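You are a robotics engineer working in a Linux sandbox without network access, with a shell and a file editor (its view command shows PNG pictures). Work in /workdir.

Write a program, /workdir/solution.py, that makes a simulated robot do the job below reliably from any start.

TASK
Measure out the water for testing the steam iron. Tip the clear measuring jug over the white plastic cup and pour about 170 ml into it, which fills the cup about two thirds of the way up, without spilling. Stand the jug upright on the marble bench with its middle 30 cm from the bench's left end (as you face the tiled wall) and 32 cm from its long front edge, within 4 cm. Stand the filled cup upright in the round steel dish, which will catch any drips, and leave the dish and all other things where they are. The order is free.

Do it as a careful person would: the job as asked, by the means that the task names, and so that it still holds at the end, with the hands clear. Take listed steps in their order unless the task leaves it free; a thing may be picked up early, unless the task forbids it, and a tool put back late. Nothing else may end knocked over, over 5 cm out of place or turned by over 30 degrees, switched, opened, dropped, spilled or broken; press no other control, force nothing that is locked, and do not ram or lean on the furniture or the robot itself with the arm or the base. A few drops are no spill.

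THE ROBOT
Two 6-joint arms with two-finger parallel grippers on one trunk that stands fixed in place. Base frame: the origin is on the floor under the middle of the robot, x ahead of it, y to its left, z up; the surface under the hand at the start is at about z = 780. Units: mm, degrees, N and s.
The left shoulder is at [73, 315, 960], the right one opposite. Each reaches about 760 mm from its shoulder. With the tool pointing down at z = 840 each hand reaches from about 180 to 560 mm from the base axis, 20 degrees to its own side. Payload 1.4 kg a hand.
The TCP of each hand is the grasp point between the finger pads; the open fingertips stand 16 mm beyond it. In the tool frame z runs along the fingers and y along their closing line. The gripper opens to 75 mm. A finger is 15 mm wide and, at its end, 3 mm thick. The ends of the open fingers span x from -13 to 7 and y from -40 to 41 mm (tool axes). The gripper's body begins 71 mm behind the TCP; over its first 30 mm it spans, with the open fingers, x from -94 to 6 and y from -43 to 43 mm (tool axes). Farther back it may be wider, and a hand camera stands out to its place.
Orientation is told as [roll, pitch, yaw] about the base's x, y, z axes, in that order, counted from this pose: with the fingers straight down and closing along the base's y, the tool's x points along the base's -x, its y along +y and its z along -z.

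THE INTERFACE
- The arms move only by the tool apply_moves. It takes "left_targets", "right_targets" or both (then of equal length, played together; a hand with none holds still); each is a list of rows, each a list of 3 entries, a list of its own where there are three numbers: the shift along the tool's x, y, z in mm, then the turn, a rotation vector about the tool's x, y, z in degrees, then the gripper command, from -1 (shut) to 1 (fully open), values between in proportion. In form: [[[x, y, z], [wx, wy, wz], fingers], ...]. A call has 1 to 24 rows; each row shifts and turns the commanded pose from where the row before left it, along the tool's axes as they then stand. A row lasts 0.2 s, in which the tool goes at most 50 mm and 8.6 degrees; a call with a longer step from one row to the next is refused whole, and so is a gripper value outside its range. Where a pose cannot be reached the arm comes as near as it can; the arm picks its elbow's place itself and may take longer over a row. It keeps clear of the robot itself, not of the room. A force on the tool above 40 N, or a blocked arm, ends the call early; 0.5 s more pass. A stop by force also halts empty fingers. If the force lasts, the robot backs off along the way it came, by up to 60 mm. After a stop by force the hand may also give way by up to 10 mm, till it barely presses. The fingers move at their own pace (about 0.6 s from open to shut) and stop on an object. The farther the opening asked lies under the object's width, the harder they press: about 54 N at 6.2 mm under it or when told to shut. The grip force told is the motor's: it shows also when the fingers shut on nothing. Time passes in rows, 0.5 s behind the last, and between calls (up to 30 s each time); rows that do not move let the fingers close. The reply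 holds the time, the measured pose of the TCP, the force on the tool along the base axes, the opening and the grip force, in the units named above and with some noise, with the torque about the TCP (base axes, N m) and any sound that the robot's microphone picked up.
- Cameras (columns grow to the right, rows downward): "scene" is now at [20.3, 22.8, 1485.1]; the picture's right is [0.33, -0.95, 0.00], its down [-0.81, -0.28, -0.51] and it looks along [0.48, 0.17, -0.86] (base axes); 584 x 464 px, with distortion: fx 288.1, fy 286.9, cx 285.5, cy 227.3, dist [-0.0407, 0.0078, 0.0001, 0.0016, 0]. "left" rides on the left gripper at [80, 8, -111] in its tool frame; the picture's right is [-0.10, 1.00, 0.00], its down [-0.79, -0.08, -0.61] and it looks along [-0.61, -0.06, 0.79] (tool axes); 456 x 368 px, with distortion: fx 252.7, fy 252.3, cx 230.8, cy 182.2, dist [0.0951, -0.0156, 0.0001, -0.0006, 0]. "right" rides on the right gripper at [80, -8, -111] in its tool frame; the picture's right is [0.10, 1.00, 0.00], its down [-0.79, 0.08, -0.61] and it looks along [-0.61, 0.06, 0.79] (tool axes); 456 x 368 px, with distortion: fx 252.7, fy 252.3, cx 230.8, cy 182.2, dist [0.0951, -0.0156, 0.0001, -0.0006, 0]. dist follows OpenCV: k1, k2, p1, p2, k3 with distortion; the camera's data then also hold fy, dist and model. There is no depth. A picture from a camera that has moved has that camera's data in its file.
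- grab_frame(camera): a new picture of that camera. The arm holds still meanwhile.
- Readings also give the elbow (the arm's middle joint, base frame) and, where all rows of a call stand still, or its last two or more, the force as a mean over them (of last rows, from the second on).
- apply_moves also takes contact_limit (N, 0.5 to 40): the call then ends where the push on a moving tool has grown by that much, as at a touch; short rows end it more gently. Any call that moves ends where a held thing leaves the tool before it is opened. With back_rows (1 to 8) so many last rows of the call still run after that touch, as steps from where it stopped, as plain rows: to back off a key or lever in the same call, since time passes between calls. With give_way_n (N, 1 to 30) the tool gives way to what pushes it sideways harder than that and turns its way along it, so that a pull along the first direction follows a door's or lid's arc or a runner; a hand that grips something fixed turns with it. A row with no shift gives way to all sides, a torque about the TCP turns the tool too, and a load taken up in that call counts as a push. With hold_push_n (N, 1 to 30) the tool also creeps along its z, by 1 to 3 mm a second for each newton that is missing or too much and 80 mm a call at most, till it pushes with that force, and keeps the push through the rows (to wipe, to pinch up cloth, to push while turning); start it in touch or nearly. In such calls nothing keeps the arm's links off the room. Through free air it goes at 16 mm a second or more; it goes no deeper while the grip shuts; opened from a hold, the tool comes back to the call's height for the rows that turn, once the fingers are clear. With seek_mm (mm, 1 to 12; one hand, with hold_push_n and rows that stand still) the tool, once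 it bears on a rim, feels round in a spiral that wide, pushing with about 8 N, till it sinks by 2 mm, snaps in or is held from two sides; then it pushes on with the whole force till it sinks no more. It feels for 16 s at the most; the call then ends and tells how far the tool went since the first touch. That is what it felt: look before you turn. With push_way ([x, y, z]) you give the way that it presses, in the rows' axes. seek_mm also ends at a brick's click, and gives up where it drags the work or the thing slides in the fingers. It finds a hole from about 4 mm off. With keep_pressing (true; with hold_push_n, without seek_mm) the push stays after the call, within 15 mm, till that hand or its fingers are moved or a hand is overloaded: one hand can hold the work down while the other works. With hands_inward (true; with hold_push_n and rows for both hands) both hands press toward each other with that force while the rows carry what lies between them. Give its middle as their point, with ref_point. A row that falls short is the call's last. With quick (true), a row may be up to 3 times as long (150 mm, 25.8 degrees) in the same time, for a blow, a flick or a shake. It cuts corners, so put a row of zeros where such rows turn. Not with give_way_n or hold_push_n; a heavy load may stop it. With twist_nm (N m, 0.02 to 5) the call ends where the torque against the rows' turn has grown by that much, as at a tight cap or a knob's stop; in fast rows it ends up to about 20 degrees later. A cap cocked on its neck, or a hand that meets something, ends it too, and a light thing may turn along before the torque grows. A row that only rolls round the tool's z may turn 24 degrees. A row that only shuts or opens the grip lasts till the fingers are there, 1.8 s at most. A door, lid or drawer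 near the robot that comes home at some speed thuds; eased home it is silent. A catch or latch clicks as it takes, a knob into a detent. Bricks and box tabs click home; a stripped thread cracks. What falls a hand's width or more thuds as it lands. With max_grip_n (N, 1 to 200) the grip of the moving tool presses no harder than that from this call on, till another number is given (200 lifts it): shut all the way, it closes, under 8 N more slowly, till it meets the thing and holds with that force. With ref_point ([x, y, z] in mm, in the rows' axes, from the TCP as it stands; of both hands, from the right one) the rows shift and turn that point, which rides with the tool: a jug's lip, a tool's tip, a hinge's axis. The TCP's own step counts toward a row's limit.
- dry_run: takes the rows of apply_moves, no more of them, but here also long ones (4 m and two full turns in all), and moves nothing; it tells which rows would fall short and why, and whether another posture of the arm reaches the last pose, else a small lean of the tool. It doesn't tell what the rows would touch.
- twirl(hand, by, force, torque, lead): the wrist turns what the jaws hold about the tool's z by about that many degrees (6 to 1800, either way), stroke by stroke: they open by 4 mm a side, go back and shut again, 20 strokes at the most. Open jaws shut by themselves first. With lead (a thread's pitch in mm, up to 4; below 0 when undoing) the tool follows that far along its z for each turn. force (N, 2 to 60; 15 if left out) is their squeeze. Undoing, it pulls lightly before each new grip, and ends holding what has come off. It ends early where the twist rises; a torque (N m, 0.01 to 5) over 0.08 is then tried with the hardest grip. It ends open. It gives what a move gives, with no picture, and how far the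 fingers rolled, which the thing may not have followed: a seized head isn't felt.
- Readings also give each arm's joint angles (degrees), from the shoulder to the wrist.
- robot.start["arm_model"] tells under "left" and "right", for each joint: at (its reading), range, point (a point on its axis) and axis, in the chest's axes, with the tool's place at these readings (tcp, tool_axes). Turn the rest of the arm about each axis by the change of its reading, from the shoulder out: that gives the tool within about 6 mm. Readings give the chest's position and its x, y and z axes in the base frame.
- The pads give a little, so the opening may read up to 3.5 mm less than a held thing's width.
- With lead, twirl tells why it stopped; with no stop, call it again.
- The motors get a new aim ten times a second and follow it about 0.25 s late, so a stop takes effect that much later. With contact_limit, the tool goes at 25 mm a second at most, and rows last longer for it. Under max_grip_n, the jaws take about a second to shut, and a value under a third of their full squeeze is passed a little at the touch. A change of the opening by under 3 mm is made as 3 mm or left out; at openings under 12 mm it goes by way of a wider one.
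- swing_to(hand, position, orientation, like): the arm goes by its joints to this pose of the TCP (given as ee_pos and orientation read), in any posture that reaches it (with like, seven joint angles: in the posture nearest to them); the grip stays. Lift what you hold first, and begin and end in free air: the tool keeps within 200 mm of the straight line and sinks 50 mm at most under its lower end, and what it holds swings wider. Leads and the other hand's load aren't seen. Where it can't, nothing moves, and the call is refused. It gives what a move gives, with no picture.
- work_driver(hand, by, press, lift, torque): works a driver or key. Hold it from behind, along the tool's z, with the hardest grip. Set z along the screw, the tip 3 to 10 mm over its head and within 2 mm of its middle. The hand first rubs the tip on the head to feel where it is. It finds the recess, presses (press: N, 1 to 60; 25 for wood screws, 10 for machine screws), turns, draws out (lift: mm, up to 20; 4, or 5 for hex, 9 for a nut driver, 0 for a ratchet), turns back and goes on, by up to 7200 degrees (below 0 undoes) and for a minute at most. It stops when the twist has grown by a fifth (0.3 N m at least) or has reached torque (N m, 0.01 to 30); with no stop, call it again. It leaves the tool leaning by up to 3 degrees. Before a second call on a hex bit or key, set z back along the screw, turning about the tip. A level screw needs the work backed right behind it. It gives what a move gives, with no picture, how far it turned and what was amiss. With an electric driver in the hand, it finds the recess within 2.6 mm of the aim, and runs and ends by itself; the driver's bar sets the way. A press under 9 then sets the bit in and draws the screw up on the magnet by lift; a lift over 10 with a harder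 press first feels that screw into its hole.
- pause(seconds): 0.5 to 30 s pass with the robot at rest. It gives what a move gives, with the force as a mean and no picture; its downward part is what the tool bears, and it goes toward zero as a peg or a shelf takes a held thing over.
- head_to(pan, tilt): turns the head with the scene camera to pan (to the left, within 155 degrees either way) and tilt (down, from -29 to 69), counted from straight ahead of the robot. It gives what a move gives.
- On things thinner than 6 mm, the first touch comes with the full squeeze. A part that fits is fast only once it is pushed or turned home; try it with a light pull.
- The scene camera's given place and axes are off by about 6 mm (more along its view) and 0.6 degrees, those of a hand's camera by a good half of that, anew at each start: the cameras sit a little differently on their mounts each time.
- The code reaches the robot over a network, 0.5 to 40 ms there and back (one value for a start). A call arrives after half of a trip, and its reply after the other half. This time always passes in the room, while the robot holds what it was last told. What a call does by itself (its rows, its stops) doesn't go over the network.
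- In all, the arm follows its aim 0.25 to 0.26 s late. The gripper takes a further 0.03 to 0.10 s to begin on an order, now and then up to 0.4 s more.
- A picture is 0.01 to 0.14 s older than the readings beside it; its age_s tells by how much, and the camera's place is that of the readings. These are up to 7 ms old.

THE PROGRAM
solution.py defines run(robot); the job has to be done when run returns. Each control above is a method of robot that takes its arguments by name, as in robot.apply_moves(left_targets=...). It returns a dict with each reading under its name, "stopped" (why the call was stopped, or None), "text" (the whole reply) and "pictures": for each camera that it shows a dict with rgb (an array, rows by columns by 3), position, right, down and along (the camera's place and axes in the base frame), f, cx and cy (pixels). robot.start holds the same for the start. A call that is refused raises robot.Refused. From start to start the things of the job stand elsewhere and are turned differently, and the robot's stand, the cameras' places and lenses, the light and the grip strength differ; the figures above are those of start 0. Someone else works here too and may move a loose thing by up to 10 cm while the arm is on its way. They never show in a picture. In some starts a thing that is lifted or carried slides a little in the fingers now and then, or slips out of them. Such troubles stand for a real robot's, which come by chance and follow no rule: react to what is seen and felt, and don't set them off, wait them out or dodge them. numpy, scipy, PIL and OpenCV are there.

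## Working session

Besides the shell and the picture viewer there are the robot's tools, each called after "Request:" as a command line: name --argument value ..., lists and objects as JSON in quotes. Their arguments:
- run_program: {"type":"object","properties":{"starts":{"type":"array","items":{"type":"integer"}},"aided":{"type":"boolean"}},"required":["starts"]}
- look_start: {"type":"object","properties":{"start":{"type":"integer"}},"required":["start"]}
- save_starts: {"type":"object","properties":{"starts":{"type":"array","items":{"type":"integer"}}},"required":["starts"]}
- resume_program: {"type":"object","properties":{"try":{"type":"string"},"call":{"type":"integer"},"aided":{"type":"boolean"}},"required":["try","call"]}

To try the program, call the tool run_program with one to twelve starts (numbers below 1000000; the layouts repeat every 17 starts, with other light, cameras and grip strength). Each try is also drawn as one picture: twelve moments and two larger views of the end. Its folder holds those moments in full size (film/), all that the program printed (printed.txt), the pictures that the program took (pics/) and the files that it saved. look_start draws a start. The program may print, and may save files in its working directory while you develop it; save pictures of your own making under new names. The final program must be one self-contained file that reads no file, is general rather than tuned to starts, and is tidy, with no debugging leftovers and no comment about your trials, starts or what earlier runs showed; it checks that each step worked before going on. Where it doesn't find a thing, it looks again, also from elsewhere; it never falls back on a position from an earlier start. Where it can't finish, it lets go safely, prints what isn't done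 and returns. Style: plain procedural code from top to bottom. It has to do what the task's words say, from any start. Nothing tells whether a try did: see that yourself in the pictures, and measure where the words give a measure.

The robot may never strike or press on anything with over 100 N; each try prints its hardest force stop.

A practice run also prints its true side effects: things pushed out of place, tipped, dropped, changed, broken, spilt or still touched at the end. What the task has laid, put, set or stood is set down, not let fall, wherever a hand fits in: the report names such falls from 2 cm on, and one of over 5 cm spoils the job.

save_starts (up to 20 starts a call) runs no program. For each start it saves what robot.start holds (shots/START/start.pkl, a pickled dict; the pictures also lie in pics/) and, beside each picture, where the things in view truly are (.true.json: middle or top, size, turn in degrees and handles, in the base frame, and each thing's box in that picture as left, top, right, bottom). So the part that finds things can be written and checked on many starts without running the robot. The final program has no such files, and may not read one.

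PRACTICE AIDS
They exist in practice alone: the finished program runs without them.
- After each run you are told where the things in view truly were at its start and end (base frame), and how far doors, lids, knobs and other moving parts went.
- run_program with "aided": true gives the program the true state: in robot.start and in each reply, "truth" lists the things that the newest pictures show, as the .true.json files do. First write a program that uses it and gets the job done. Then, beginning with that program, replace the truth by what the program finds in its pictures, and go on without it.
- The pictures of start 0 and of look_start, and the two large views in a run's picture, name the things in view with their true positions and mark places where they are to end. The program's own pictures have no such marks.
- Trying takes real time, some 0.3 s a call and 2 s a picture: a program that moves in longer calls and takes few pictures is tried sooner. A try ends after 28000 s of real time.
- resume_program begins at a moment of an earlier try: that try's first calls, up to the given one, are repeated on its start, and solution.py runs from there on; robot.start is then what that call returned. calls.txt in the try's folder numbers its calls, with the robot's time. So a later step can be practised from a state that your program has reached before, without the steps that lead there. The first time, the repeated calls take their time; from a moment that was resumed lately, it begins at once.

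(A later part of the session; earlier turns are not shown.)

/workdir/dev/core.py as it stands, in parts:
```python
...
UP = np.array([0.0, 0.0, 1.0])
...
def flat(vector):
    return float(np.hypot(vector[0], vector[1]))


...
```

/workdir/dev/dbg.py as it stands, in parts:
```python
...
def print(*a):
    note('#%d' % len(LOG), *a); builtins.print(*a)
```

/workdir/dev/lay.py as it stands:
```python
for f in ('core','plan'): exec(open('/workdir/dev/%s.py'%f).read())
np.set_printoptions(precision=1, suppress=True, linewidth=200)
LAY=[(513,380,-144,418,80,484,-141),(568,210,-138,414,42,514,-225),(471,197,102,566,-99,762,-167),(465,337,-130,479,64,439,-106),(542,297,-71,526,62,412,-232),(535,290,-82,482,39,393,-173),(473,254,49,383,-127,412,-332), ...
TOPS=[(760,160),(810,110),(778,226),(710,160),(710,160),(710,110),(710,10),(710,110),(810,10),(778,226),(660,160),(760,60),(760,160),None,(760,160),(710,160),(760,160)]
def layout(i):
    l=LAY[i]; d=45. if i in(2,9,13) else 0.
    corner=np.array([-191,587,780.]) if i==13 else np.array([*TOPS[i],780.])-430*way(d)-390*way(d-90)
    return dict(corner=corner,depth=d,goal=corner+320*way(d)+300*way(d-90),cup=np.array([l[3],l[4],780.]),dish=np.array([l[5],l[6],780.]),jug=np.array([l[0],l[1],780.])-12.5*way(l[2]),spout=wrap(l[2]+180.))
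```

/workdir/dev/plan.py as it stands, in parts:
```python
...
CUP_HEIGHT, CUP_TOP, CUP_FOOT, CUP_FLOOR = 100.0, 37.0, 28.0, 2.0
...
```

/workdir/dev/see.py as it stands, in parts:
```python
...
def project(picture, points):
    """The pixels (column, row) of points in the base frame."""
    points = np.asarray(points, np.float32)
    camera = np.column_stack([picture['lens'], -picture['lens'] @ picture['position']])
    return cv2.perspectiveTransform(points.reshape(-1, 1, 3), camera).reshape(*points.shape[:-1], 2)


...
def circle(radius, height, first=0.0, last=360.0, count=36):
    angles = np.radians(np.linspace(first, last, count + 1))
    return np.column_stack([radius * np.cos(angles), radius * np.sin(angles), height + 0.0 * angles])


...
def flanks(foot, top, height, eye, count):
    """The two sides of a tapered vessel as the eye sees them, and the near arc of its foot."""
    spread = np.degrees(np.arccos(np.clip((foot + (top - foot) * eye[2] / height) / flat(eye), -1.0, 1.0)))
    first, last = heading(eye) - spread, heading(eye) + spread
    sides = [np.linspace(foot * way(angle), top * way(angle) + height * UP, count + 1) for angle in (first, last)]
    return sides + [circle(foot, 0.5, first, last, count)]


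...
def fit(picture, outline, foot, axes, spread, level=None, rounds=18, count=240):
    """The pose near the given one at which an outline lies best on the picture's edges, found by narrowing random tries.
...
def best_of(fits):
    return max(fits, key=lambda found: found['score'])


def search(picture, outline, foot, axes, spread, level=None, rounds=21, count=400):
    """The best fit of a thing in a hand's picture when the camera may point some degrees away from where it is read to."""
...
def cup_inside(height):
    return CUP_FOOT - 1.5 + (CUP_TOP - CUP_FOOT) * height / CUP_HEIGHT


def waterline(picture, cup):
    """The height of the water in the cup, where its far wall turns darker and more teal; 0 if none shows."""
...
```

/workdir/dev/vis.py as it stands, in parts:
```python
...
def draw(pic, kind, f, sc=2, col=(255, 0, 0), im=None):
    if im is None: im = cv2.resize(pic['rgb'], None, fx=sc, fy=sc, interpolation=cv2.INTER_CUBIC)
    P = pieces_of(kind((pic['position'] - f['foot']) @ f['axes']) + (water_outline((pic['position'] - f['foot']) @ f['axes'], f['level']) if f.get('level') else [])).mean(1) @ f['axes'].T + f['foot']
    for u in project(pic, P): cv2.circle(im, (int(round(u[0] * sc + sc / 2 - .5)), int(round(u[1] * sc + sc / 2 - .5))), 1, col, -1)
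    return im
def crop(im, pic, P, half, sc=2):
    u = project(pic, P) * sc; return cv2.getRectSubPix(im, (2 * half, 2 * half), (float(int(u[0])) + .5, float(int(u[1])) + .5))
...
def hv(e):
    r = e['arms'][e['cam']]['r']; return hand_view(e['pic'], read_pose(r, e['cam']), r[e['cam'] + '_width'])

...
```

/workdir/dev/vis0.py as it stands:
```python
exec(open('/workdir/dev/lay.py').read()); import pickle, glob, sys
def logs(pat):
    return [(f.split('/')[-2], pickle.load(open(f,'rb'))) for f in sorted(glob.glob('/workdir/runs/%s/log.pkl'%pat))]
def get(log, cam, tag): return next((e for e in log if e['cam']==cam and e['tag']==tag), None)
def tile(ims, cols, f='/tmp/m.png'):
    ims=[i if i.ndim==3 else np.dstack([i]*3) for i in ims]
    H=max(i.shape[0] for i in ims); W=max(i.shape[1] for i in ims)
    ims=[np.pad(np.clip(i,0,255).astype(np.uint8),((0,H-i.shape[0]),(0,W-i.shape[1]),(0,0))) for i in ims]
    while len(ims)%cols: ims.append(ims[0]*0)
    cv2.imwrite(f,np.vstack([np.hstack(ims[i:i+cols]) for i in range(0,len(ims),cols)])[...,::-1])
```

```bash
cd /workdir/dev; cat job.py
```

```text
# ---------------------------------------------------------------- the job

WANTED, SHORT, AFTER_FLOW = 170.0, 150.0, 0.6
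GOAL_FROM_END, GOAL_FROM_FRONT = 300.0, 320.0
JUG_OPENING, JUG_SLIDE = 38.0, 35.0
CUP_OPENING, CUP_WEIGHT, CUP_LIFT, CUP_HOP = 75.0, 1.9, 30.0, 66.0
# Where the left arm waits (swing, reach) and how far the head turns, in each further look at the bench.
LOOKS = ((80.0, 230.0, 0.0), (-30.0, 400.0, 0.0), (80.0, 230.0, -20.0), (-30.0, 400.0, 20.0), (125.0, 260.0, 15.0))


def cup_volume(level):
    return np.pi * np.mean(cup_inside(np.linspace(CUP_FLOOR, level, 20)) ** 2) * max(level - CUP_FLOOR, 0.0) / 1000.0


def jug_weight(level):
    return 1.05 + 9.81e-6 * np.pi * (jug_radius(level / 2.0) - JUG_WALL) ** 2 * (level - JUG_FLOOR)


def jug_level(weight):
    levels = np.linspace(JUG_FLOOR, LIP[2], 30)
    return float(np.interp(weight, jug_weight(levels), levels))


def pouring_onset(level):
    """The tilt at which the water reaches the jug's lip."""
    return np.degrees(np.arctan2(LIP[2] - level, JUG_TOP))


def travel(arm, goal, things):
    if np.linalg.norm(arm['pose'][0] - goal[0]) > 1.0:
        follow(arm, plan_travel(arm['hand'], arm['pose'], goal, things))


def park(arm, scene, swing=80.0, reach=230.0):
    """Take the empty hand out of the way, high enough to pass over the jug wherever it may stand."""
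    anywhere = [0.0, 0.0, 2000.0, BENCH_Z + LIP[2]]
    travel(arm, parked(arm['hand'], swing if arm['hand'] == 'left' else -swing, reach), np.vstack([obstacles(scene), anywhere]))


def scene_picture(robot):
    return study(robot.grab_frame(camera='scene')['pictures']['scene'])


def bench_places(scene, name):
    """Where a thing may stand: on the bench, or, the cup, on the floor of the dish."""
    deep, along = np.meshgrid(np.arange(20.0, 520.0, 7.0), np.arange(20.0, 1100.0, 7.0))
    places = scene['corner'] + np.outer(deep, way(scene['depth'])) + np.outer(along, way(scene['depth'] - 90.0))
    if name == 'cup' and 'dish' in scene:
        apart = np.linalg.norm(places - scene['dish'], axis=1)
        return np.vstack([places[apart > DISH_TOP + CUP_FOOT], places[apart < DISH_TOP - CUP_TOP] + DISH_FLOOR * UP])
    return places


def locate(picture, scene, name):
    """Note where a thing stands if the head's picture shows it. Gives whether it does."""
    fits = [scan(picture, name, bench_places(scene, name), scene['level']), name in scene and in_place(picture, name, scene[name], scene['level'])]
    note('scan', name, [found and (found['foot'], round(found['score'], 2), found['level'] and round(found['level'])) for found in fits])  #dbg
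    if any(fits):
        found = best_of(filter(None, fits))
        scene[name] = np.array([*found['foot'][:2], BENCH_Z + DISH_FLOOR * (found['foot'][2] > BENCH_Z + DISH_FLOOR / 2.0)])
        scene['level'] = found['level'] or scene['level']
    return any(fits)


def survey(arms, scene):
    """Find the bench, the dish, the cup and the jug with the head's camera, looking again past the arm where one is hidden."""
    robot, missing, pictures = arms['left']['robot'], ['dish', 'cup', 'jug'], []
    pan, tilt = robot.start['head pan, tilt']
    park(arms['right'], scene)
    for swing, reach, aside in LOOKS:
        park(arms['left'], scene, swing, reach)
        robot.head_to(pan=pan + aside, tilt=tilt)
        pictures.append(scene_picture(robot))
        if 'corner' not in scene:
            scene.update(find_bench(pictures[-1]))
        while 'corner' in scene and pictures:
            picture = pictures.pop(0)
            missing = [name for name in missing if not locate(picture, scene, name)]
        if not missing:
            return
    raise Trouble('the %s was not seen' % ' or the '.join(missing if 'corner' in scene else ['bench']))


def glance(robot, scene):
    """Before the jug is carried past them: see whether someone has moved the dish or the cup."""
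    picture, fresh = scene_picture(robot), dict(scene)
    for name in ('dish', 'cup'):
        if locate(picture, fresh, name) and 12.0 < flat(fresh[name] - scene[name]) < 130.0:
            note('MOVED', name, fresh[name] - scene[name])  #dbg
            scene[name] = fresh[name]


def close_in(arm, outline, seen, hold, stages):
    """Lead the open hand to its hold on a thing (a pose in the thing's axes), fitting the thing anew at each stage."""
    for back, spread, enough in stages:
        glide(arm, drawn_back((seen['foot'] + seen['axes'] @ hold[0], seen['axes'] @ hold[1]), back), 9.0)
        picture, last = hand_picture(arm), seen
        finder = search if back == stages[0][0] else fit
        seen = best_of([finder(picture, outline, seen['foot'], seen['axes'], spread, seen['level'], 24, 600) for _ in range(2)])
        note('close', back, round(seen['score'], 2), (seen['foot'] - last['foot']) @ arm['pose'][1], rv(seen['axes'], last['axes']), seen['level'])  #dbg
        if seen['score'] < enough:
            raise Trouble('the %s hand does not see clearly what it is to take' % arm['hand'])
    glide(arm, (seen['foot'] + seen['axes'] @ hold[0], seen['axes'] @ hold[1]), 6.0)
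    return seen


def grasp(arm, least, most, force):
    """Shut the fingers on a thing whose width lies between these bounds."""
    set_fingers(arm, 0.0, max_grip_n=force)
    rep(arm, 'grasp')  #dbg
    if not least < width(arm) < most:
        raise Trouble('the %s hand has not got a proper hold' % arm['hand'])
    arm['grip'], arm['slid'] = width(arm), False


def withdraw(arm, opening):
    """Open the hand and draw it straight back from the thing that it was at."""
    arm['grip'], arm['weight'] = None, 0.0
    if arm['opening'] != opening:
        set_fingers(arm, opening)
    follow(arm, line(arm['pose'], drawn_back(arm['pose'], 65.0, 10.0), 8.0))


def camera_offset(foot, surveyed):
    """How far the hand finds a thing from where the head's camera had it; the same is to be expected of other places."""
    offset = foot - surveyed
    return offset if flat(offset) < 30.0 else offset * UP


def lift_jug(left, scene):
    """Take up the jug's weight by degrees, and raise it a little."""
    foot, spout = left['pose'][0] - jug_axes(scene['spout'], 0.0) @ GRIP_POINT, scene['spout']
    left['centre'] = jug_load_centre(left['side'])
    for rise, share in ((0.0, 0.5), (8.0, 1.0), (24.0, 1.0), (JUG_LIFT, 1.0), (JUG_LIFT, 1.0)):
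        left['weight'] = share * jug_weight(scene['level'])
        bear(left, holding((foot + rise * UP, spout, 0.0), left['side'], share * GRIP_FLEX), rise > 10.0)
        if left['slid']:
            raise Trouble('the jug has slid in the fingers')
    rep(left, 'lifted')  #dbg


def carry(arms, end, scene):
    """Carry the jug to a pose; once it has slid down in the fingers, the hand goes on higher."""
    left = arms['left']
    start = held_jug((left['pose'][0] - left['offset'], left['pose'][1]), left['side'])
    other_arm = arm_balls('right', arms['right']['pose'])
    for point, axes in plan_carry(start, end, left['side'], left['weight'], obstacles(scene, 'cup', 'dish'), other_arm):
        bear(left, (point + left['offset'] + JUG_SLIDE * left['slid'] * UP, axes))
        note('%.0f' % (measured(left)[0] - left['pose'][0])[2], end=' ')  #dbg
    note(WHY['carry'])  #dbg


def lower_jug(left, bench):
    """Lower the jug until the bench (at this height, as the arm reads it) bears it, and hand its weight over by degrees."""
    foot, spout, _ = held_jug(left['pose'], left['side'])
    weight = left['weight']
    while foot[2] > bench and measured(left)[0][2] < left['pose'][0][2] + 22.0:
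        foot[2] = max(foot[2] - 14.0, bench)
        bear(left, holding((foot, spout, 0.0), left['side']), False)
    foot[2] += max(measured(left)[0][2] - left['pose'][0][2] - 10.0, 0.0)
    rep(left, 'touched')  #dbg
    for share in (0.5, 0.0):
        left['weight'], left['trim'] = share * weight, share * left['trim']
        bear(left, holding((foot, spout, 0.0), left['side'], share * GRIP_FLEX), False)
    rep(left, 'lowered')  #dbg


def set_watch(arms, scene):
    """Bring the right camera to where it sees into the cup. Gives the spout's heading for pouring, and the cup as that camera sees it."""
    right = arms['right']
    glance(right['robot'], scene)
    spout, watch = plan_pour(scene, arms['left']['side'], jug_weight(scene['level']), pouring_onset(scene['level']))
    right['opening'] = 4.0
    travel(right, watch, obstacles(scene, 'cup', 'dish', 'jug'))
    cup = search(hand_picture(right), cup_outline, scene['cup'], np.eye(3), [13, 13, 10, 3, 3, 0, 0])
    note('watch', round(cup['score'], 2), cup['foot'] - scene['cup'], rv(cup['axes'], np.eye(3)), 'onset', pouring_onset(scene['level']), 'side', arms['left']['side'])  #dbg
    if cup['score'] < 0.5 or flat(cup['foot'] - scene['cup']) > 45.0:
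        raise Trouble('the cup is not seen where it stood')
    return spout, cup


def watch_cup(right, cup):
    picture = hand_picture(right)
    cup = fit(picture, cup_outline, cup['foot'], cup['axes'], [3, 3, 0.5, 0, 0, 0, 0], None, 15, 300)
    if cup['score'] < 0.42:
        raise Trouble('the cup is not seen where it stood')
    return picture, cup


def tip(left, hold, jug):
    axes = jug_axes(jug[1], jug[2])
    bear(left, (jug[0] + axes @ hold['point'], axes @ hold['axes']))


def mend_hold(left, hold, picture, cup, place, trust, finder=fit):
    """Fit the held jug beside the cup, and mend the hold (the tool's pose in the jug's axes) by what is seen. Gives whether it was."""
    point, axes = measured(left)
    upright = cup['axes'] @ axes @ hold['axes'].T
    foot = cup['foot'] + cup['axes'] @ (point - place) - upright @ hold['point']
    spread = [13, 13, 13, 3.5, 3.5, 4, 0] if finder is search else [5, 5, 5, 1.5, 1.5, 1.5, 0]
    seen = best_of([finder(picture, jug_outline, foot, upright, spread, None, 21, 400) for _ in range(2 if trust == 1.0 else 1)])
    note('   jug %.2f cup %.2f' % (seen['score'], cup['score']), end=' ')  #dbg
    if seen['score'] < 0.28:
        return False
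    lip = place + (seen['foot'] + seen['axes'] @ LIP - cup['foot']) @ cup['axes']
    note('lip', (lip - place - CUP_HEIGHT * UP) @ turn(UP, heading(upright[:, 0])), 'rot', rv(seen['axes'], upright) @ turn(UP, heading(upright[:, 0])), end=' ')  #dbg
    if trust == 1.0:
        hold['axes'] = seen['axes'].T @ cup['axes'] @ axes
    miss = hold['axes'] @ axes.T @ (point - lip) + LIP - hold['point']
    hold['point'] = hold['point'] + max(trust, 1.0 - 8.0 / (np.linalg.norm(miss) + 1e-9)) * miss
    return True


def pour(arms, scene, spout, cup):
    """Tip the jug over the cup while the right camera watches its lip and the rising water."""
    left, right, onset = arms['left'], arms['right'], pouring_onset(scene['level'])
    weight, tilt, near, unseen = left['weight'], onset - 17.0, 0.0, 0
    carry(arms, pouring(scene['cup'], spout, tilt, near), scene)
    place = scene['cup'] + left['offset']
    hold = {'point': GRIP_POINT + JUG_SLIDE * left['slid'] * jug_axes(spout, tilt)[2], 'axes': holding((place, 0.0, 0.0), left['side'])[1]}
    left['slid'] = False
    try:
        for short, nearer, finder in ((17.0, 0.0, search), (12.0, 0.5, fit), (8.0, 1.0, fit), (6.0, 1.0, fit)):
            picture, cup = watch_cup(right, cup)
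            if left['slid'] or not mend_hold(left, hold, picture, cup, place, 1.0, finder):
                raise Trouble('the jug is not where it should be beside the cup')
            tilt, near = onset - short, nearer
            note('')  #dbg
            tip(left, hold, pouring(place, spout, tilt, near))
        volumes, clocks = [cup_volume(waterline(picture, cup))] * 2, [left['reading']['clock'] - 1.0] * 2
        while tilt < onset + (18.0 if volumes[-1] > volumes[0] + 45.0 else 9.0):
            picture, cup = watch_cup(right, cup)
            volumes.append(max(cup_volume(waterline(picture, cup)), volumes[-1]))
            clocks.append(left['reading']['clock'])
            rate = np.clip((volumes[-1] - volumes[-3]) / (clocks[-1] - clocks[-3]), 1.0, 30.0)
            note('t %.1f tilt %.1f meas %.1f vol %.0f rate %.0f' % (clocks[-1], tilt, np.degrees(np.arccos((measured(left)[1] @ hold['axes'].T)[2, 2])), volumes[-1], rate), end=' ')  #dbg
            scene['poured'], left['weight'] = volumes[-1], weight - 0.00981 * (volumes[-1] - volumes[0])
            time_left = (WANTED - volumes[-1]) / rate - AFTER_FLOW
            if time_left < clocks[-1] - clocks[-2]:
                note('sleep %.2f' % time_left, end=' ')  #dbg
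                time.sleep(max(time_left, 0.0))
                break
            unseen = 0 if mend_hold(left, hold, picture, cup, place, 0.3) else unseen + 1
            note('')  #dbg
            if left['slid'] or unseen > 3:
                raise Trouble('the jug is not where it should be over the cup')
            tilt += np.interp(volumes[-1], [45.0, 120.0], [1.4, 0.35])
            tip(left, hold, pouring(place, spout, tilt))
    finally:
        for back, most in ((7.0, 1.0), (14.0, 0.6), (40.0, 0.0)):
            if holds(left):
                tip(left, hold, pouring(place, spout, max(tilt - back, onset - 17.0), min(near, most)))
        left['offset'] = left['offset'] + max(hold['point'][2] - GRIP_POINT[2], 0.0) * UP
    picture, cup = watch_cup(right, cup)
    scene['poured'] = cup_volume(waterline(picture, cup))
    note('\nPOURED vol %.0f' % scene['poured'], 'cup', round(cup['score'], 2), 'hold', hold['point'] - GRIP_POINT, 'offset', place - scene['cup'])  #dbg


def find_handle(left, scene):
    """The jug's pose as the left camera sees it from above; notes which way its spout points."""
    left['opening'] = JUG_OPENING
    travel(left, plan_look(scene), obstacles(scene, 'cup', 'dish', 'jug'))
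    picture = hand_picture(left)
    seen = fit_handle(picture, search(picture, body_outline, scene['jug'], np.eye(3), [13, 13, 10, 3, 3, 0, 5], scene['level']))
    note('over', round(seen['score'], 2), seen['foot'] - scene['jug'], heading(seen['axes'][:, 0]), seen['level'])  #dbg
    if seen['score'] < 0.4 or flat(seen['foot'] - scene['jug']) > 55.0:
        raise Trouble('the jug is not seen where it stood')
    scene['spout'] = heading(seen['axes'][:, 0])
    return dict(seen, foot=(scene['jug'] + seen['foot']) / 2.0, axes=jug_axes(scene['spout'], 0.0))


def serve_jug(arms, scene):
    """Take the jug by its handle, fill the cup if it is still short of water, and stand the jug at its place."""
    left = arms['left']
    seen = find_handle(left, scene)
    side = left['side'] = plan_side(scene)
    grip = holding((seen['foot'], scene['spout'], 0.0), side, 0.0)
    back = standoff('left', grip)
    travel(left, drawn_back(grip, back), obstacles(scene, 'cup', 'dish', 'jug'))
    try:
        seen = close_in(left, jug_outline, seen, holding((np.zeros(3), 0.0, 0.0), side, 0.0),
                        ((back, [10, 10, 10, 3, 3, 2.5, 2], 0.37), (42.0, [4, 4, 4, 1.5, 1.5, 1.5, 1], 0.32)))
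        grasp(left, 7.0, 14.0, 200.0)
        scene['level'], scene['spout'] = seen['level'], heading(seen['axes'][:, 0])
        left['offset'] = camera_offset(left['pose'][0] - jug_axes(scene['spout'], 0.0) @ GRIP_POINT, scene['jug'])
        bench, watched = BENCH_Z + left['offset'][2], scene['poured'] < SHORT and set_watch(arms, scene)
        try:
            lift_jug(left, scene)
            try:
                if watched:
                    pour(arms, scene, *watched)
            finally:
                if holds(left):
                    scene['level'] = jug_level(left['weight'])
                    park(arms['right'], scene)
                    glance(left['robot'], scene)
                    scene['jug'], scene['spout'], _ = plan_stand(scene, side, left['weight'])
                    carry(arms, (scene['jug'] + JUG_LIFT * UP, scene['spout'], 0.0), scene)
        finally:
            if holds(left):
                lower_jug(left, bench)
    finally:
        withdraw(left, JUG_OPENING)


def confirm_dish(robot, scene):
    stood = scene['dish']
    if not locate(scene_picture(robot), scene, 'dish') or flat(scene['dish'] - stood) > 12.0:
        raise Trouble('the dish is not seen where it stood')
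    scene['dish'] = stood


def cup_sunk(right):
    """How far the tapered cup has slid down in the fingers, by how much wider they have got."""
    return np.clip((width(right) - right['grip']) / 2.0 * CUP_HEIGHT / (CUP_TOP - CUP_FOOT), 0.0, 40.0)


def bring_cup(right, scene, over):
    """Lift the cup a little, take it low over the bench to the dish, and over its rim to this pose."""
    low = (right['pose'][0] + CUP_LIFT * UP, right['pose'][1])
    follow(right, line(right['pose'], low, 7.0))
    rep(right, 'cup up')  #dbg
    if right['slid']:
        raise Trouble('the cup has slid in the fingers')
    confirm_dish(right['robot'], scene)
    for pose in line(low, (over[0] + (CUP_LIFT - CUP_HOP) * UP, over[1]), 8.0):
        if flat(pose[0] - over[0]) < DISH_TOP + CUP_TOP + 30.0 or gap_to(arm_balls('right', pose), obstacles(scene, 'dish')) < 25.0:
            break
        low = pose
    follow(right, line(right['pose'], low, 18.0))
    follow(right, line(low, (low[0] + (CUP_HOP - CUP_LIFT + cup_sunk(right)) * UP, low[1]), 9.0))
    rep(right, 'cup hop')  #dbg
    follow(right, line(right['pose'], (over[0] + cup_sunk(right) * UP, over[1]), 18.0))
    confirm_dish(right['robot'], scene)


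def lower_cup(right, pose):
    """Bring the cup over the place at which the tool would hold it in this pose, and set it down there."""
    glide(right, (np.append(pose[0][:2], right['pose'][0][2]), pose[1]), 18.0)
    sunk = cup_sunk(right)  #dbg
    follow(right, line(right['pose'], (pose[0] + (cup_sunk(right) - 3.0) * UP, pose[1]), 6.0), False)
    right['weight'] = 0.0
    follow(right, [right['pose']], False)
    rep(right, 'cup down, sunk %.0f' % sunk)  #dbg


def serve_cup(arms, scene):
    """Take the filled cup by its sides and stand it in the dish."""
    right = arms['right']
    park(arms['left'], scene)
    lean, take, put = plan_cup(scene)
    right['opening'] = CUP_OPENING
    back = standoff('right', cup_pose(scene['cup'], take, lean))
    travel(right, cup_pose(scene['cup'], take, lean, back), obstacles(scene, 'cup', 'dish', 'jug'))
    try:
        close_in(right, cup_outline, {'foot': scene['cup'], 'axes': np.eye(3), 'level': None}, cup_pose(np.zeros(3), take, lean),
                 ((back, [13, 13, 10, 3, 3, 0, 0], 0.42), (45.0, [4, 4, 4, 1.5, 1.5, 0, 0], 0.38), (24.0, [2.5, 2.5, 2.5, 1, 1, 0, 0], 0.3)))
        grasp(right, 60.0, 73.0, 12.0)
        right['weight'], down = CUP_WEIGHT, right['pose']
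        dish = scene['dish'] + camera_offset(down[0], cup_pose(scene['cup'], take, lean)[0])
        try:
            bring_cup(right, scene, cup_pose(dish + CUP_HOP * UP, put, lean))
            down, scene['cup'] = cup_pose(dish + DISH_FLOOR * UP, put, lean), scene['dish'] + DISH_FLOOR * UP
        finally:
            if holds(right):
                lower_cup(right, down)
    finally:
        withdraw(right, CUP_OPENING)


def still_to_do(scene):
    """What the last survey and the last look into the cup show to be undone, with the step that does it."""
    return [(what, step) for what, step, undone in (
        ('the cup is not filled', serve_jug, scene['poured'] < SHORT),
        ('the jug does not stand at its place', serve_jug, 'jug' not in scene or flat(scene['jug'] - JUG_MIDDLE * way(scene['spout']) - scene['goal']) > 25.0),
        ('the cup does not stand in the dish', serve_cup, 'cup' not in scene or 'dish' not in scene or flat(scene['cup'] - scene['dish']) > DISH_TOP - CUP_FOOT)) if undone]


def run(robot):
    robot = spy(robot)  #dbg
    arms = {hand: new_arm(robot, hand) for hand in HANDS}
    scene = {'poured': 0.0, 'level': USUAL_LEVEL, 'spout': 0.0}
    for rounds_left in range(10, -1, -1):
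        try:
            survey(arms, scene)
            note('jug off', scene['jug'] - JUG_MIDDLE * way(scene['spout']) - scene['goal'], 'cup off', scene['cup'] - scene['dish'])  #dbg
            if not still_to_do(scene) or not rounds_left:
                break
            still_to_do(scene)[0][1](arms, scene)
        except (Trouble, robot.Refused) as trouble:
            print('A step did not work:', trouble)
    for what, _ in still_to_do(scene):
        print('Not done:', what)
    finish()  #dbg
```

Request:
resume_program --try "047_start1" --call 121 --aided true

```text
start 1: the program ran to its end; ended at 189 s after 5 calls; force stops 0; side effects: filler beaker tipped; spilled 149 ml or g; filler beaker is still touched; something was spilt; picture: runs/051_start1/film.png
truly, at the start (base frame, mm): measuring jug middle [568.0, 210.0, 852.0], turned -138.0 degrees; plastic cup middle [414.0, 42.0, 830.0], turned 167.0 degrees; marble bench top top [810.0, 110.0, 780.0], turned -90.0 degrees; screw dish top [514.0, -225.0, 794.0], turned -90.0 degrees; steel parts dish middle [514.0, -225.0, 801.0], turned -90.0 degrees
truly, at the end (base frame, mm): measuring jug middle [723.0, 198.0, 852.0], turned -92.0 degrees; plastic cup middle [519.0, 22.0, 1026.0], turned -95.0 degrees; marble bench top top [810.0, 110.0, 780.0], turned -90.0 degrees; steel parts dish middle [514.0, -225.0, 801.0], turned -90.0 degrees
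truly, parts that move: large fibre router front antenna turns from 4 (shut) to 95 (open) degrees: 4.4 at the start, 4.4 to 4.4 on the way, 4.4 at the end
[('plastic cup', 96)] [ 46.1  11.  121.3 -17.2  -5.    0. ]
```

Request:
resume_program --try "047_start11" --call 119 --aided true

```text
start 11: the program ran to its end; ended at 185 s after 5 calls; force stops 0; side effects: filler beaker tipped; spilled 149 ml or g; filler beaker is still touched; something was spilt; picture: runs/052_start11/film.png
truly, at the start (base frame, mm): measuring jug middle [422.0, 161.0, 852.0], turned -162.0 degrees; plastic cup middle [415.0, -47.0, 830.0], turned 115.0 degrees; marble bench top top [760.0, 60.0, 780.0], turned -90.0 degrees; screw dish top [509.0, -297.0, 794.0], turned -166.0 degrees; steel parts dish middle [509.0, -297.0, 801.0], turned -166.0 degrees
truly, at the end (base frame, mm): measuring jug middle [671.0, 151.0, 852.0], turned -87.0 degrees; plastic cup middle [414.0, 5.0, 1016.0], turned -6.0 degrees; marble bench top top [760.0, 60.0, 780.0], turned -90.0 degrees; steel parts dish middle [509.0, -297.0, 801.0], turned -166.0 degrees
truly, parts that move: large fibre router front antenna turns from 4 (shut) to 95 (open) degrees: 4.4 at the start, 4.4 to 4.4 on the way, 4.4 at the end
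[('plastic cup', 101)] [ 31.8   1.7 133.3 -16.4   7.7  -1. ]
```

Request:
resume_program --try "046_start9" --call 103 --aided true

```text
start 9: the program ran to its end; ended at 163 s after 5 calls; force stops 0; side effects: filler beaker tipped; spilled 164 ml or g; filler beaker is still touched; something was spilt; picture: runs/053_start9/film.png
truly, at the start (base frame, mm): measuring jug middle [574.0, 79.0, 852.0], turned 118.0 degrees; plastic cup middle [578.0, -133.0, 830.0], turned -106.0 degrees; marble bench top top [778.0, 226.0, 780.0], turned -45.0 degrees; screw dish top [744.0, -231.0, 794.0], turned -96.0 degrees; steel parts dish middle [744.0, -231.0, 801.0], turned -96.0 degrees
truly, at the end (base frame, mm): measuring jug middle [652.0, 207.0, 852.0], turned 53.0 degrees; plastic cup middle [588.0, -74.0, 1050.0], turned 166.0 degrees; marble bench top top [778.0, 226.0, 780.0], turned -45.0 degrees; steel parts dish middle [744.0, -231.0, 801.0], turned -96.0 degrees
truly, parts that move: large fibre router front antenna turns from 4 (shut) to 95 (open) degrees: 4.4 at the start, 4.4 to 4.4 on the way, 4.4 at the end
[('plastic cup', 94)] [ 17.7  16.2 104.2  -5.    1.7  -0.4]
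```

Request:
resume_program --try "046_start10" --call 106 --aided true

```text
start 10: the program ran to its end; ended at 176 s after 5 calls; force stops 0; side effects: filler beaker tipped; spilled 161 ml or g; filler beaker is still touched; something was spilt; picture: runs/054_start10/film.png
truly, at the start (base frame, mm): measuring jug middle [453.0, 272.0, 852.0], turned -94.0 degrees; plastic cup middle [415.0, 98.0, 830.0], turned 126.0 degrees; marble bench top top [660.0, 160.0, 780.0], turned -90.0 degrees; screw dish top [364.0, -211.0, 794.0], turned 2.0 degrees; steel parts dish middle [364.0, -211.0, 801.0], turned 2.0 degrees; iron heel cover middle [792.0, -393.0, 813.0], turned -112.0 degrees; iron soleplate middle [763.0, -485.0, 815.0], turned 147.0 degrees; bit case lid middle [829.0, -250.0, 819.0], turned to -0.0 degrees (shut 0.0, open 165.0); screwdriver bit case middle [826.0, -242.0, 810.0], turned -63.0 degrees
truly, at the end (base frame, mm): measuring jug middle [548.0, 244.0, 852.0], turned -147.0 degrees; plastic cup middle [467.0, 98.0, 1061.0], turned -74.0 degrees; marble bench top top [660.0, 160.0, 780.0], turned -90.0 degrees; screw dish top [364.0, -211.0, 794.0], turned 2.0 degrees; steel parts dish middle [364.0, -211.0, 801.0], turned 2.0 degrees
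truly, parts that move: bit case lid turns from 0 (shut) to 165 (open) degrees: -0 at the start, -0 to -0 on the way, -0 at the end; large fibre router front antenna turns from 4 (shut) to 95 (open) degrees: 4.4 at the start, 4.4 to 4.4 on the way, 4.4 at the end
[('plastic cup', 102)] [ 50.   14.2 104.5  -3.5  -1.1   0.9]
```

Request:
resume_program --try "046_start12" --call 108 --aided true

```text
start 12: the program ran to its end; ended at 171 s after 5 calls; force stops 0; side effects: filler beaker tipped; spilled 152 ml or g; filler beaker is still touched; something was spilt; picture: runs/055_start12/film.png
truly, at the start (base frame, mm): measuring jug middle [512.0, 399.0, 852.0], turned 133.0 degrees; plastic cup middle [427.0, 83.0, 830.0], turned 139.0 degrees; marble bench top top [760.0, 160.0, 780.0], turned -90.0 degrees; screw dish top [434.0, -165.0, 794.0], turned -87.0 degrees; steel parts dish middle [434.0, -165.0, 801.0], turned -87.0 degrees
truly, at the end (base frame, mm): measuring jug middle [674.0, 232.0, 852.0], turned 54.0 degrees; plastic cup middle [475.0, 77.0, 1056.0], turned -84.0 degrees; marble bench top top [760.0, 160.0, 780.0], turned -90.0 degrees; screw dish top [434.0, -165.0, 794.0], turned -87.0 degrees; steel parts dish middle [434.0, -165.0, 801.0], turned -87.0 degrees
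truly, parts that move: large fibre router front antenna turns from 4 (shut) to 95 (open) degrees: 4.4 at the start, 4.4 to 4.4 on the way, 4.4 at the end
[('plastic cup', 102)] [ 46.5  14.9 109.2  -8.9  -1.3   0.7]
```

```bash
cd /workdir/dev; cat vis.py; cat wl.py; cat ed.py; for r in 047_start14 047_start16 047_start1 047_start11 046_start9 046_start10 046_start12; do echo $r; grep -E "^(watch|POURED)|\] watch" ../runs/$r/dbg.txt | cut -c1-200; done
```

```text
exec(open('/workdir/dev/vis0.py').read()); exec(open('/workdir/dev/see.py').read()); import time
def draw(pic, kind, f, sc=2, col=(255, 0, 0), im=None):
    if im is None: im = cv2.resize(pic['rgb'], None, fx=sc, fy=sc, interpolation=cv2.INTER_CUBIC)
    P = pieces_of(kind((pic['position'] - f['foot']) @ f['axes']) + (water_outline((pic['position'] - f['foot']) @ f['axes'], f['level']) if f.get('level') else [])).mean(1) @ f['axes'].T + f['foot']
    for u in project(pic, P): cv2.circle(im, (int(round(u[0] * sc + sc / 2 - .5)), int(round(u[1] * sc + sc / 2 - .5))), 1, col, -1)
    return im
def crop(im, pic, P, half, sc=2):
    u = project(pic, P) * sc; return cv2.getRectSubPix(im, (2 * half, 2 * half), (float(int(u[0])) + .5, float(int(u[1])) + .5))
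def bystart(pat): return sorted(logs(pat), key=lambda k: int(k[0].split('start')[1]))
def true_jug(e, log):
    for ee in log[:[id(y) for y in log].index(id(e)) + 1][::-1]:
        for t in ee['truth'] or []:
            if 'jug' in t['name']:
                sp = t['yaw'] + 180; ax = jug_axes(sp, t['tilt'])
                return np.array(t['handles'][0]) - ax @ [-93, 0, 80], sp, t['tilt']
def rv(A, B): return Rotation.from_matrix(A @ B.T).as_rotvec(degrees=True)

def hv(e):
    r = e['arms'][e['cam']]['r']; return hand_view(e['pic'], read_pose(r, e['cam']), r[e['cam'] + '_width'])

_study = study
def study(pic):
    p = _study(pic); K = np.array([[pic['f'], 0.0, pic['cx']], [0.0, pic['fy'], pic['cy']], [0.0, 0.0, 1.0]])
    p['rgb'] = cv2.undistort(pic['rgb'], K, np.array(pic['dist'], float)); return p

def note(*a, **k): pass
exec(open('/workdir/dev/vis.py').read())
def pours(pat):
    for name, log in bystart(pat):
        S = layout(int(name.split('start')[1])%17); f = None; out = []
        for k, e in enumerate(log):
            if e['cam'] == 'right' and 'pour' in e['tag']:
                pic = hv(e)
                if f is None: f = best_of([fit(pic, cup_outline, S['cup'], np.eye(3), [13, 13, 10, 3, 3, 0, 0]) for _ in range(2)])
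                f = fit(pic, cup_outline, f['foot'], f['axes'], [3, 3, .5, 0, 0, 0, 0], None, 12, 200); out.append((k, pic, f))
            elif out: break
        yield name, out
if __name__ == '__main__' and len(sys.argv) > 1:
    ims = []
    for name, out in pours(sys.argv[1]):
        rows = [[], [], []]; lv = []
        for k, pic, f in out:
            h, shown, teal, light = water_steps(pic, f); n = np.maximum(shown.sum(0), 15)
            sc = np.sqrt(np.maximum(np.sum(np.tanh(-light / .1) * shown, 0) / n, 0) * np.maximum(np.sum(np.tanh(teal / .04) * shown, 0) / n, 0))
            rows[0].append(np.sum(np.tanh(-light / .1) * shown, 0) / n); rows[1].append(np.sum(np.tanh(teal / .04) * shown, 0) / n); rows[2].append(sc)
            lv.append('%.0f(%.2f)' % (h[sc.argmax()], sc.max()))
        print(name, *lv)
        for r in rows: ims.append(cv2.resize(np.clip(100 + 170 * np.array(r).T[::-1], 0, 255).astype(np.uint8), None, fx=7, fy=1, interpolation=0))
    tile(ims, 6)
def sub(f, old, new):
    s=open(f).read(); assert s.count(old)==1, (f, old, s.count(old)); open(f,'w').write(s.replace(old,new))
def between(f, a, b, new):
    s=open(f).read(); i=s.index(a); j=s.index(b, i) if b else len(s); open(f,'w').write(s[:i]+new+s[j:])
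047_start14
[0.81 0.81 0.26 0.81] watch 0.81 [-13.7   6.6  -2.1] [-0.1  1.3  1.3] onset 48.65 side -1
POURED vol 166 cup 0.78 hold [  6.2 -16.2   5.5] offset [-0.4 10.  -0. ]
047_start16
[0.79 0.79 0.79 0.25] watch 0.79 [ 1.2 -0.7  4.2] [-0.4  0.7  0. ] onset 48.10 side 1
POURED vol 150 cup 0.76 hold [-0.4  3.6 10.6] offset [ 3.6 -5.8 -8. ]
047_start1
[0.76 0.76 0.76 0.28] watch 0.76 [26.3  9.7  0. ] [-0.8 -3.3 -2.1] onset 47.91 side 1
POURED vol 165 cup 0.76 hold [15.  25.2 -9.6] offset [ 9.2  3.5 20. ]
047_start11
[0.79 0.79 0.79 0.79] watch 0.79 [-15.5  -9.8 -10.5] [-0.6  3.6  1.2] onset 48.09 side 1
POURED vol 165 cup 0.75 hold [-9.5  0.6  0.3] offset [ 4.9 -6.7  1.6]
046_start9
watch 0.74 [-13.1  -4.3  12. ] [3.2 0.4 0. ] onset 47.87 side -1
POURED vol 168 cup 0.75
046_start10
watch 0.81 [-7.3 24.1 17. ] [ 3.7 -0.6  0. ] onset 47.74 side 1
POURED vol 170 cup 0.81
046_start12
watch 0.77 [-0.7 10.2 -8.8] [-2.1 -0.3  0. ] onset 47.80 side -1
POURED vol 168 cup 0.73
```

```bash
cd /workdir/dev; cat vis0.py; cat > cal.py <<'E'
exec(open('/workdir/dev/vis.py').read())
import pickle
def cup_volume(level): return np.pi * np.mean(cup_inside(np.linspace(CUP_FLOOR, level, 20)) ** 2) * max(level - CUP_FLOOR, 0.0) / 1000.0
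D = dict([('047_start14',149),('047_start16',145),('047_start1',149),('047_start11',149),('046_start9',164),('046_start10',161),('046_start12',152)])
ims=[]
for r, true in D.items():
    log = pickle.load(open('/workdir/runs/%s/log.pkl' % r, 'rb'))
    S = layout(int(r.split('start')[1]) % 17)
    es = [e for e in log if e['cam'] == 'right' and 'pour' in e['tag']]
    e = es[-1]; pic = hv(e)
    f = search(pic, cup_outline, S['cup'], np.eye(3), [13, 13, 10, 3, 3, 0, 0])
    out = []
    for k in range(3):
        g = fit(pic, cup_outline, f['foot'], f['axes'], [3, 3, 3, 1.5, 1.5, 0, 0], None, 30, 600)
        eye = (pic['position'] - g['foot']) @ g['axes']
        w = waterline(pic, g); out.append('%.2f el %.1f d %.0f w %.1f v %.0f' % (g['score'], np.degrees(np.arctan2(eye[2]-100, flat(eye))), np.linalg.norm(eye-100*UP), w, cup_volume(w)))
    print(r, true, out)
    im = draw(pic, cup_outline, g, 4)
    for u in project(pic, circle(cup_inside(w), w, count=24) @ g['axes'].T + g['foot']): cv2.circle(im, (int(u[0]*4+1.5), int(u[1]*4+1.5)), 1, (0,0,255), -1)
    ims.append(crop(im, pic, g['foot'] + 70*UP, 200, 4))
tile(ims, 4)
E
python cal.py
```

```text
exec(open('/workdir/dev/lay.py').read()); import pickle, glob, sys
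def logs(pat):
    return [(f.split('/')[-2], pickle.load(open(f,'rb'))) for f in sorted(glob.glob('/workdir/runs/%s/log.pkl'%pat))]
def get(log, cam, tag): return next((e for e in log if e['cam']==cam and e['tag']==tag), None)
def tile(ims, cols, f='/tmp/m.png'):
    ims=[i if i.ndim==3 else np.dstack([i]*3) for i in ims]
    H=max(i.shape[0] for i in ims); W=max(i.shape[1] for i in ims)
    ims=[np.pad(np.clip(i,0,255).astype(np.uint8),((0,H-i.shape[0]),(0,W-i.shape[1]),(0,0))) for i in ims]
    while len(ims)%cols: ims.append(ims[0]*0)
    cv2.imwrite(f,np.vstack([np.hstack(ims[i:i+cols]) for i in range(0,len(ims),cols)])[...,::-1])
047_start14 149 ['0.78 el 55.3 d 295 w 63.0 v 166', '0.78 el 55.2 d 295 w 63.0 v 166', '0.78 el 55.2 d 295 w 63.0 v 166']
047_start16 145 ['0.77 el 45.1 d 285 w 57.5 v 149', '0.77 el 45.1 d 285 w 57.5 v 149', '0.77 el 45.1 d 285 w 57.5 v 149']
047_start1 149 ['0.80 el 49.2 d 282 w 58.5 v 152', '0.80 el 49.2 d 282 w 58.5 v 152', '0.80 el 49.1 d 282 w 58.5 v 152']
047_start11 149 ['0.82 el 53.9 d 285 w 58.5 v 152', '0.82 el 54.0 d 285 w 58.5 v 152', '0.82 el 54.0 d 286 w 58.5 v 152']
046_start9 164 ['0.76 el 48.5 d 237 w 63.5 v 168', '0.76 el 48.4 d 237 w 63.5 v 168', '0.76 el 48.4 d 237 w 63.5 v 168']
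046_start10 161 ['0.82 el 48.9 d 289 w 63.5 v 168', '0.82 el 48.9 d 289 w 63.0 v 166', '0.82 el 48.9 d 289 w 63.5 v 168']
046_start12 152 ['0.73 el 52.4 d 308 w 63.0 v 166', '0.73 el 52.4 d 308 w 63.5 v 168', '0.73 el 52.3 d 308 w 63.5 v 168']
```

View /tmp/m.png

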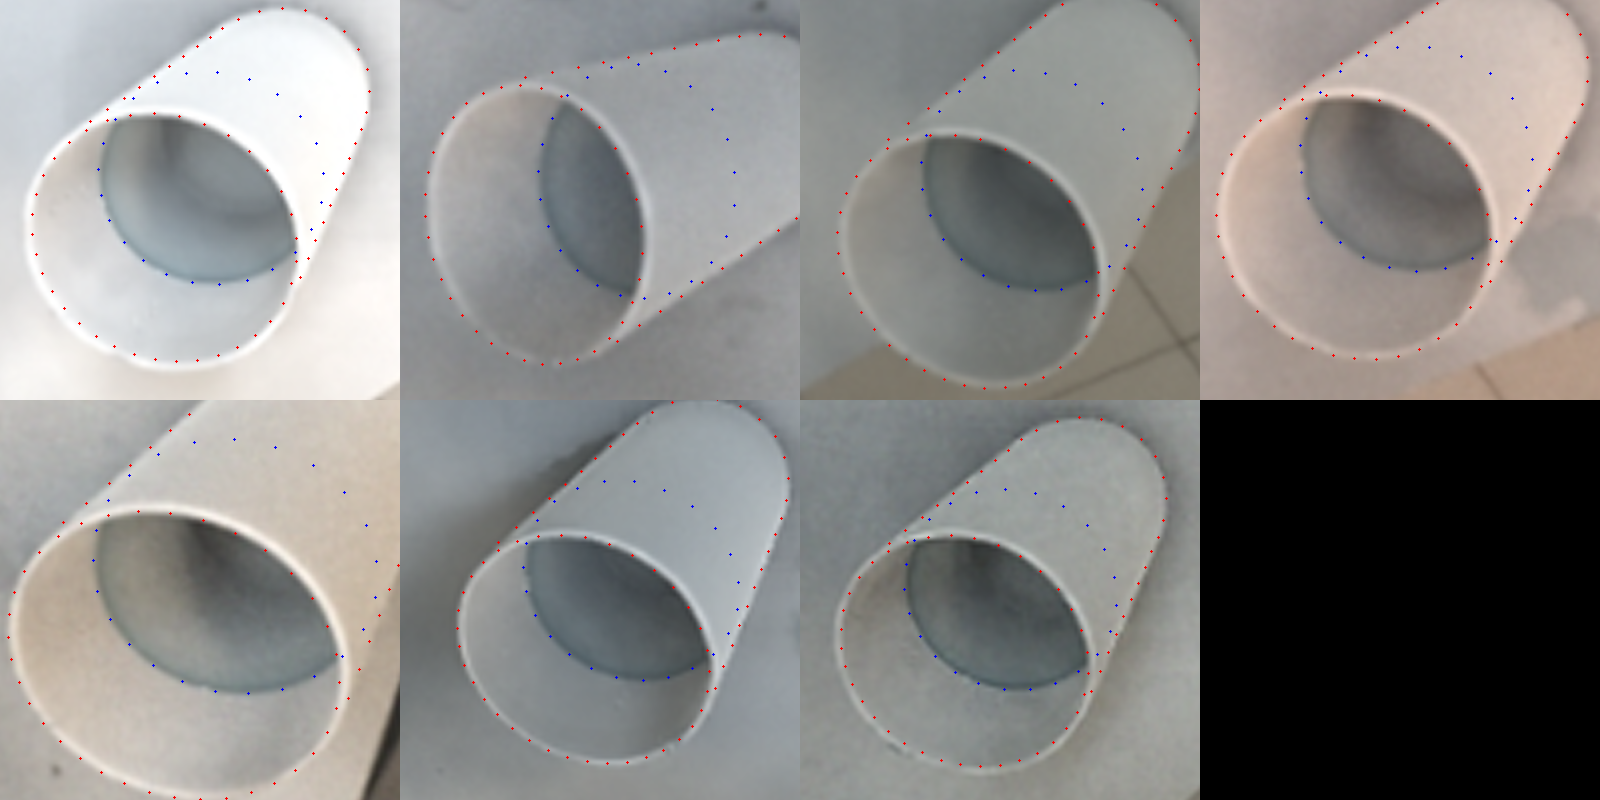

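```bash
cd /workdir/dev; cat > cal2.py <<'E'
exec(open('/workdir/dev/vis.py').read())
import pickle
def cup_volume(level): return np.pi * np.mean(cup_inside(np.linspace(CUP_FLOOR, level, 20)) ** 2) * max(level - CUP_FLOOR, 0.0) / 1000.0
D = dict([('047_start14',149),('047_start16',145),('047_start1',149),('047_start11',149),('046_start9',164),('046_start10',161),('046_start12',152)])
P=[]
for r, true in D.items():
    log = pickle.load(open('/workdir/runs/%s/log.pkl' % r, 'rb'))
    S = layout(int(r.split('start')[1]) % 17)
    es = [e for e in log if e['cam'] == 'right' and 'pour' in e['tag']]
    pic = hv(es[-1])
    P.append((pic, search(pic, cup_outline, S['cup'], np.eye(3), [13, 13, 10, 3, 3, 0, 0]), true))
pickle.dump(P, open('/tmp/P.pkl','wb'))
def mk(ri, hi, ro, ho, top, foot):
    def o(eye):
        return [circle(ri, hi, count=30), circle(ro, ho, count=30)] + flanks(foot, top, 97.0, eye, 10)
    return o
for par in [(35.2,100,37.5,99,36.5,28),(35,100,38,99,36.5,28),(34.5,100,37.5,99,36.5,28),(35,100,38.5,99,36.5,28),(35,99,38,99,36.5,28),(35.5,100,38.5,99,37,28),(34.5,99.5,38,99.5,36.5,28), (35,100,38,98.5,36,28)]:
    o = mk(*par); sc=[]; d=[]
    for pic, f, true in P:
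        g = best_of([fit(pic, o, f['foot'], f['axes'], [3, 3, 3, 1.5, 1.5, 0, 0], None, 24, 400) for _ in range(2)])
        sc.append(g['score']); d.append(cup_volume(waterline(pic, g)) - true)
    print(par, '%.3f' % np.mean(sc), np.round(sc,2), np.round(d))
E
python cal2.py
```

```text
(35.2, 100, 37.5, 99, 36.5, 28) 0.672 [0.6 0.7 0.7 0.7 0.7 0.7 0.6] [14.  1.  3.  3.  4.  5. 13.]
(35, 100, 38, 99, 36.5, 28) 0.668 [0.7 0.6 0.7 0.7 0.6 0.7 0.6] [ 9.  5.  6.  8.  7.  7. 10.]
(34.5, 100, 37.5, 99, 36.5, 28) 0.680 [0.7 0.7 0.7 0.7 0.7 0.7 0.6] [ 9.  5.  5.  6.  6.  5. 10.]
(35, 100, 38.5, 99, 36.5, 28) 0.658 [0.7 0.6 0.7 0.7 0.6 0.7 0.6] [11.  9.  8.  9.  9.  9. 11.]
(35, 99, 38, 99, 36.5, 28) 0.675 [0.7 0.6 0.7 0.7 0.7 0.7 0.6] [9. 5. 8. 6. 7. 7. 8.]
(35.5, 100, 38.5, 99, 37, 28) 0.662 [0.7 0.6 0.7 0.7 0.6 0.7 0.6] [14.  5.  8.  9.  9.  9. 13.]
(34.5, 99.5, 38, 99.5, 36.5, 28) 0.682 [0.7 0.6 0.7 0.7 0.6 0.7 0.6] [9. 9. 6. 8. 7. 7. 8.]
(35, 100, 38, 98.5, 36, 28) 0.650 [0.6 0.6 0.7 0.7 0.6 0.7 0.6] [13.  4.  3.  6.  6.  7. 11.]
```

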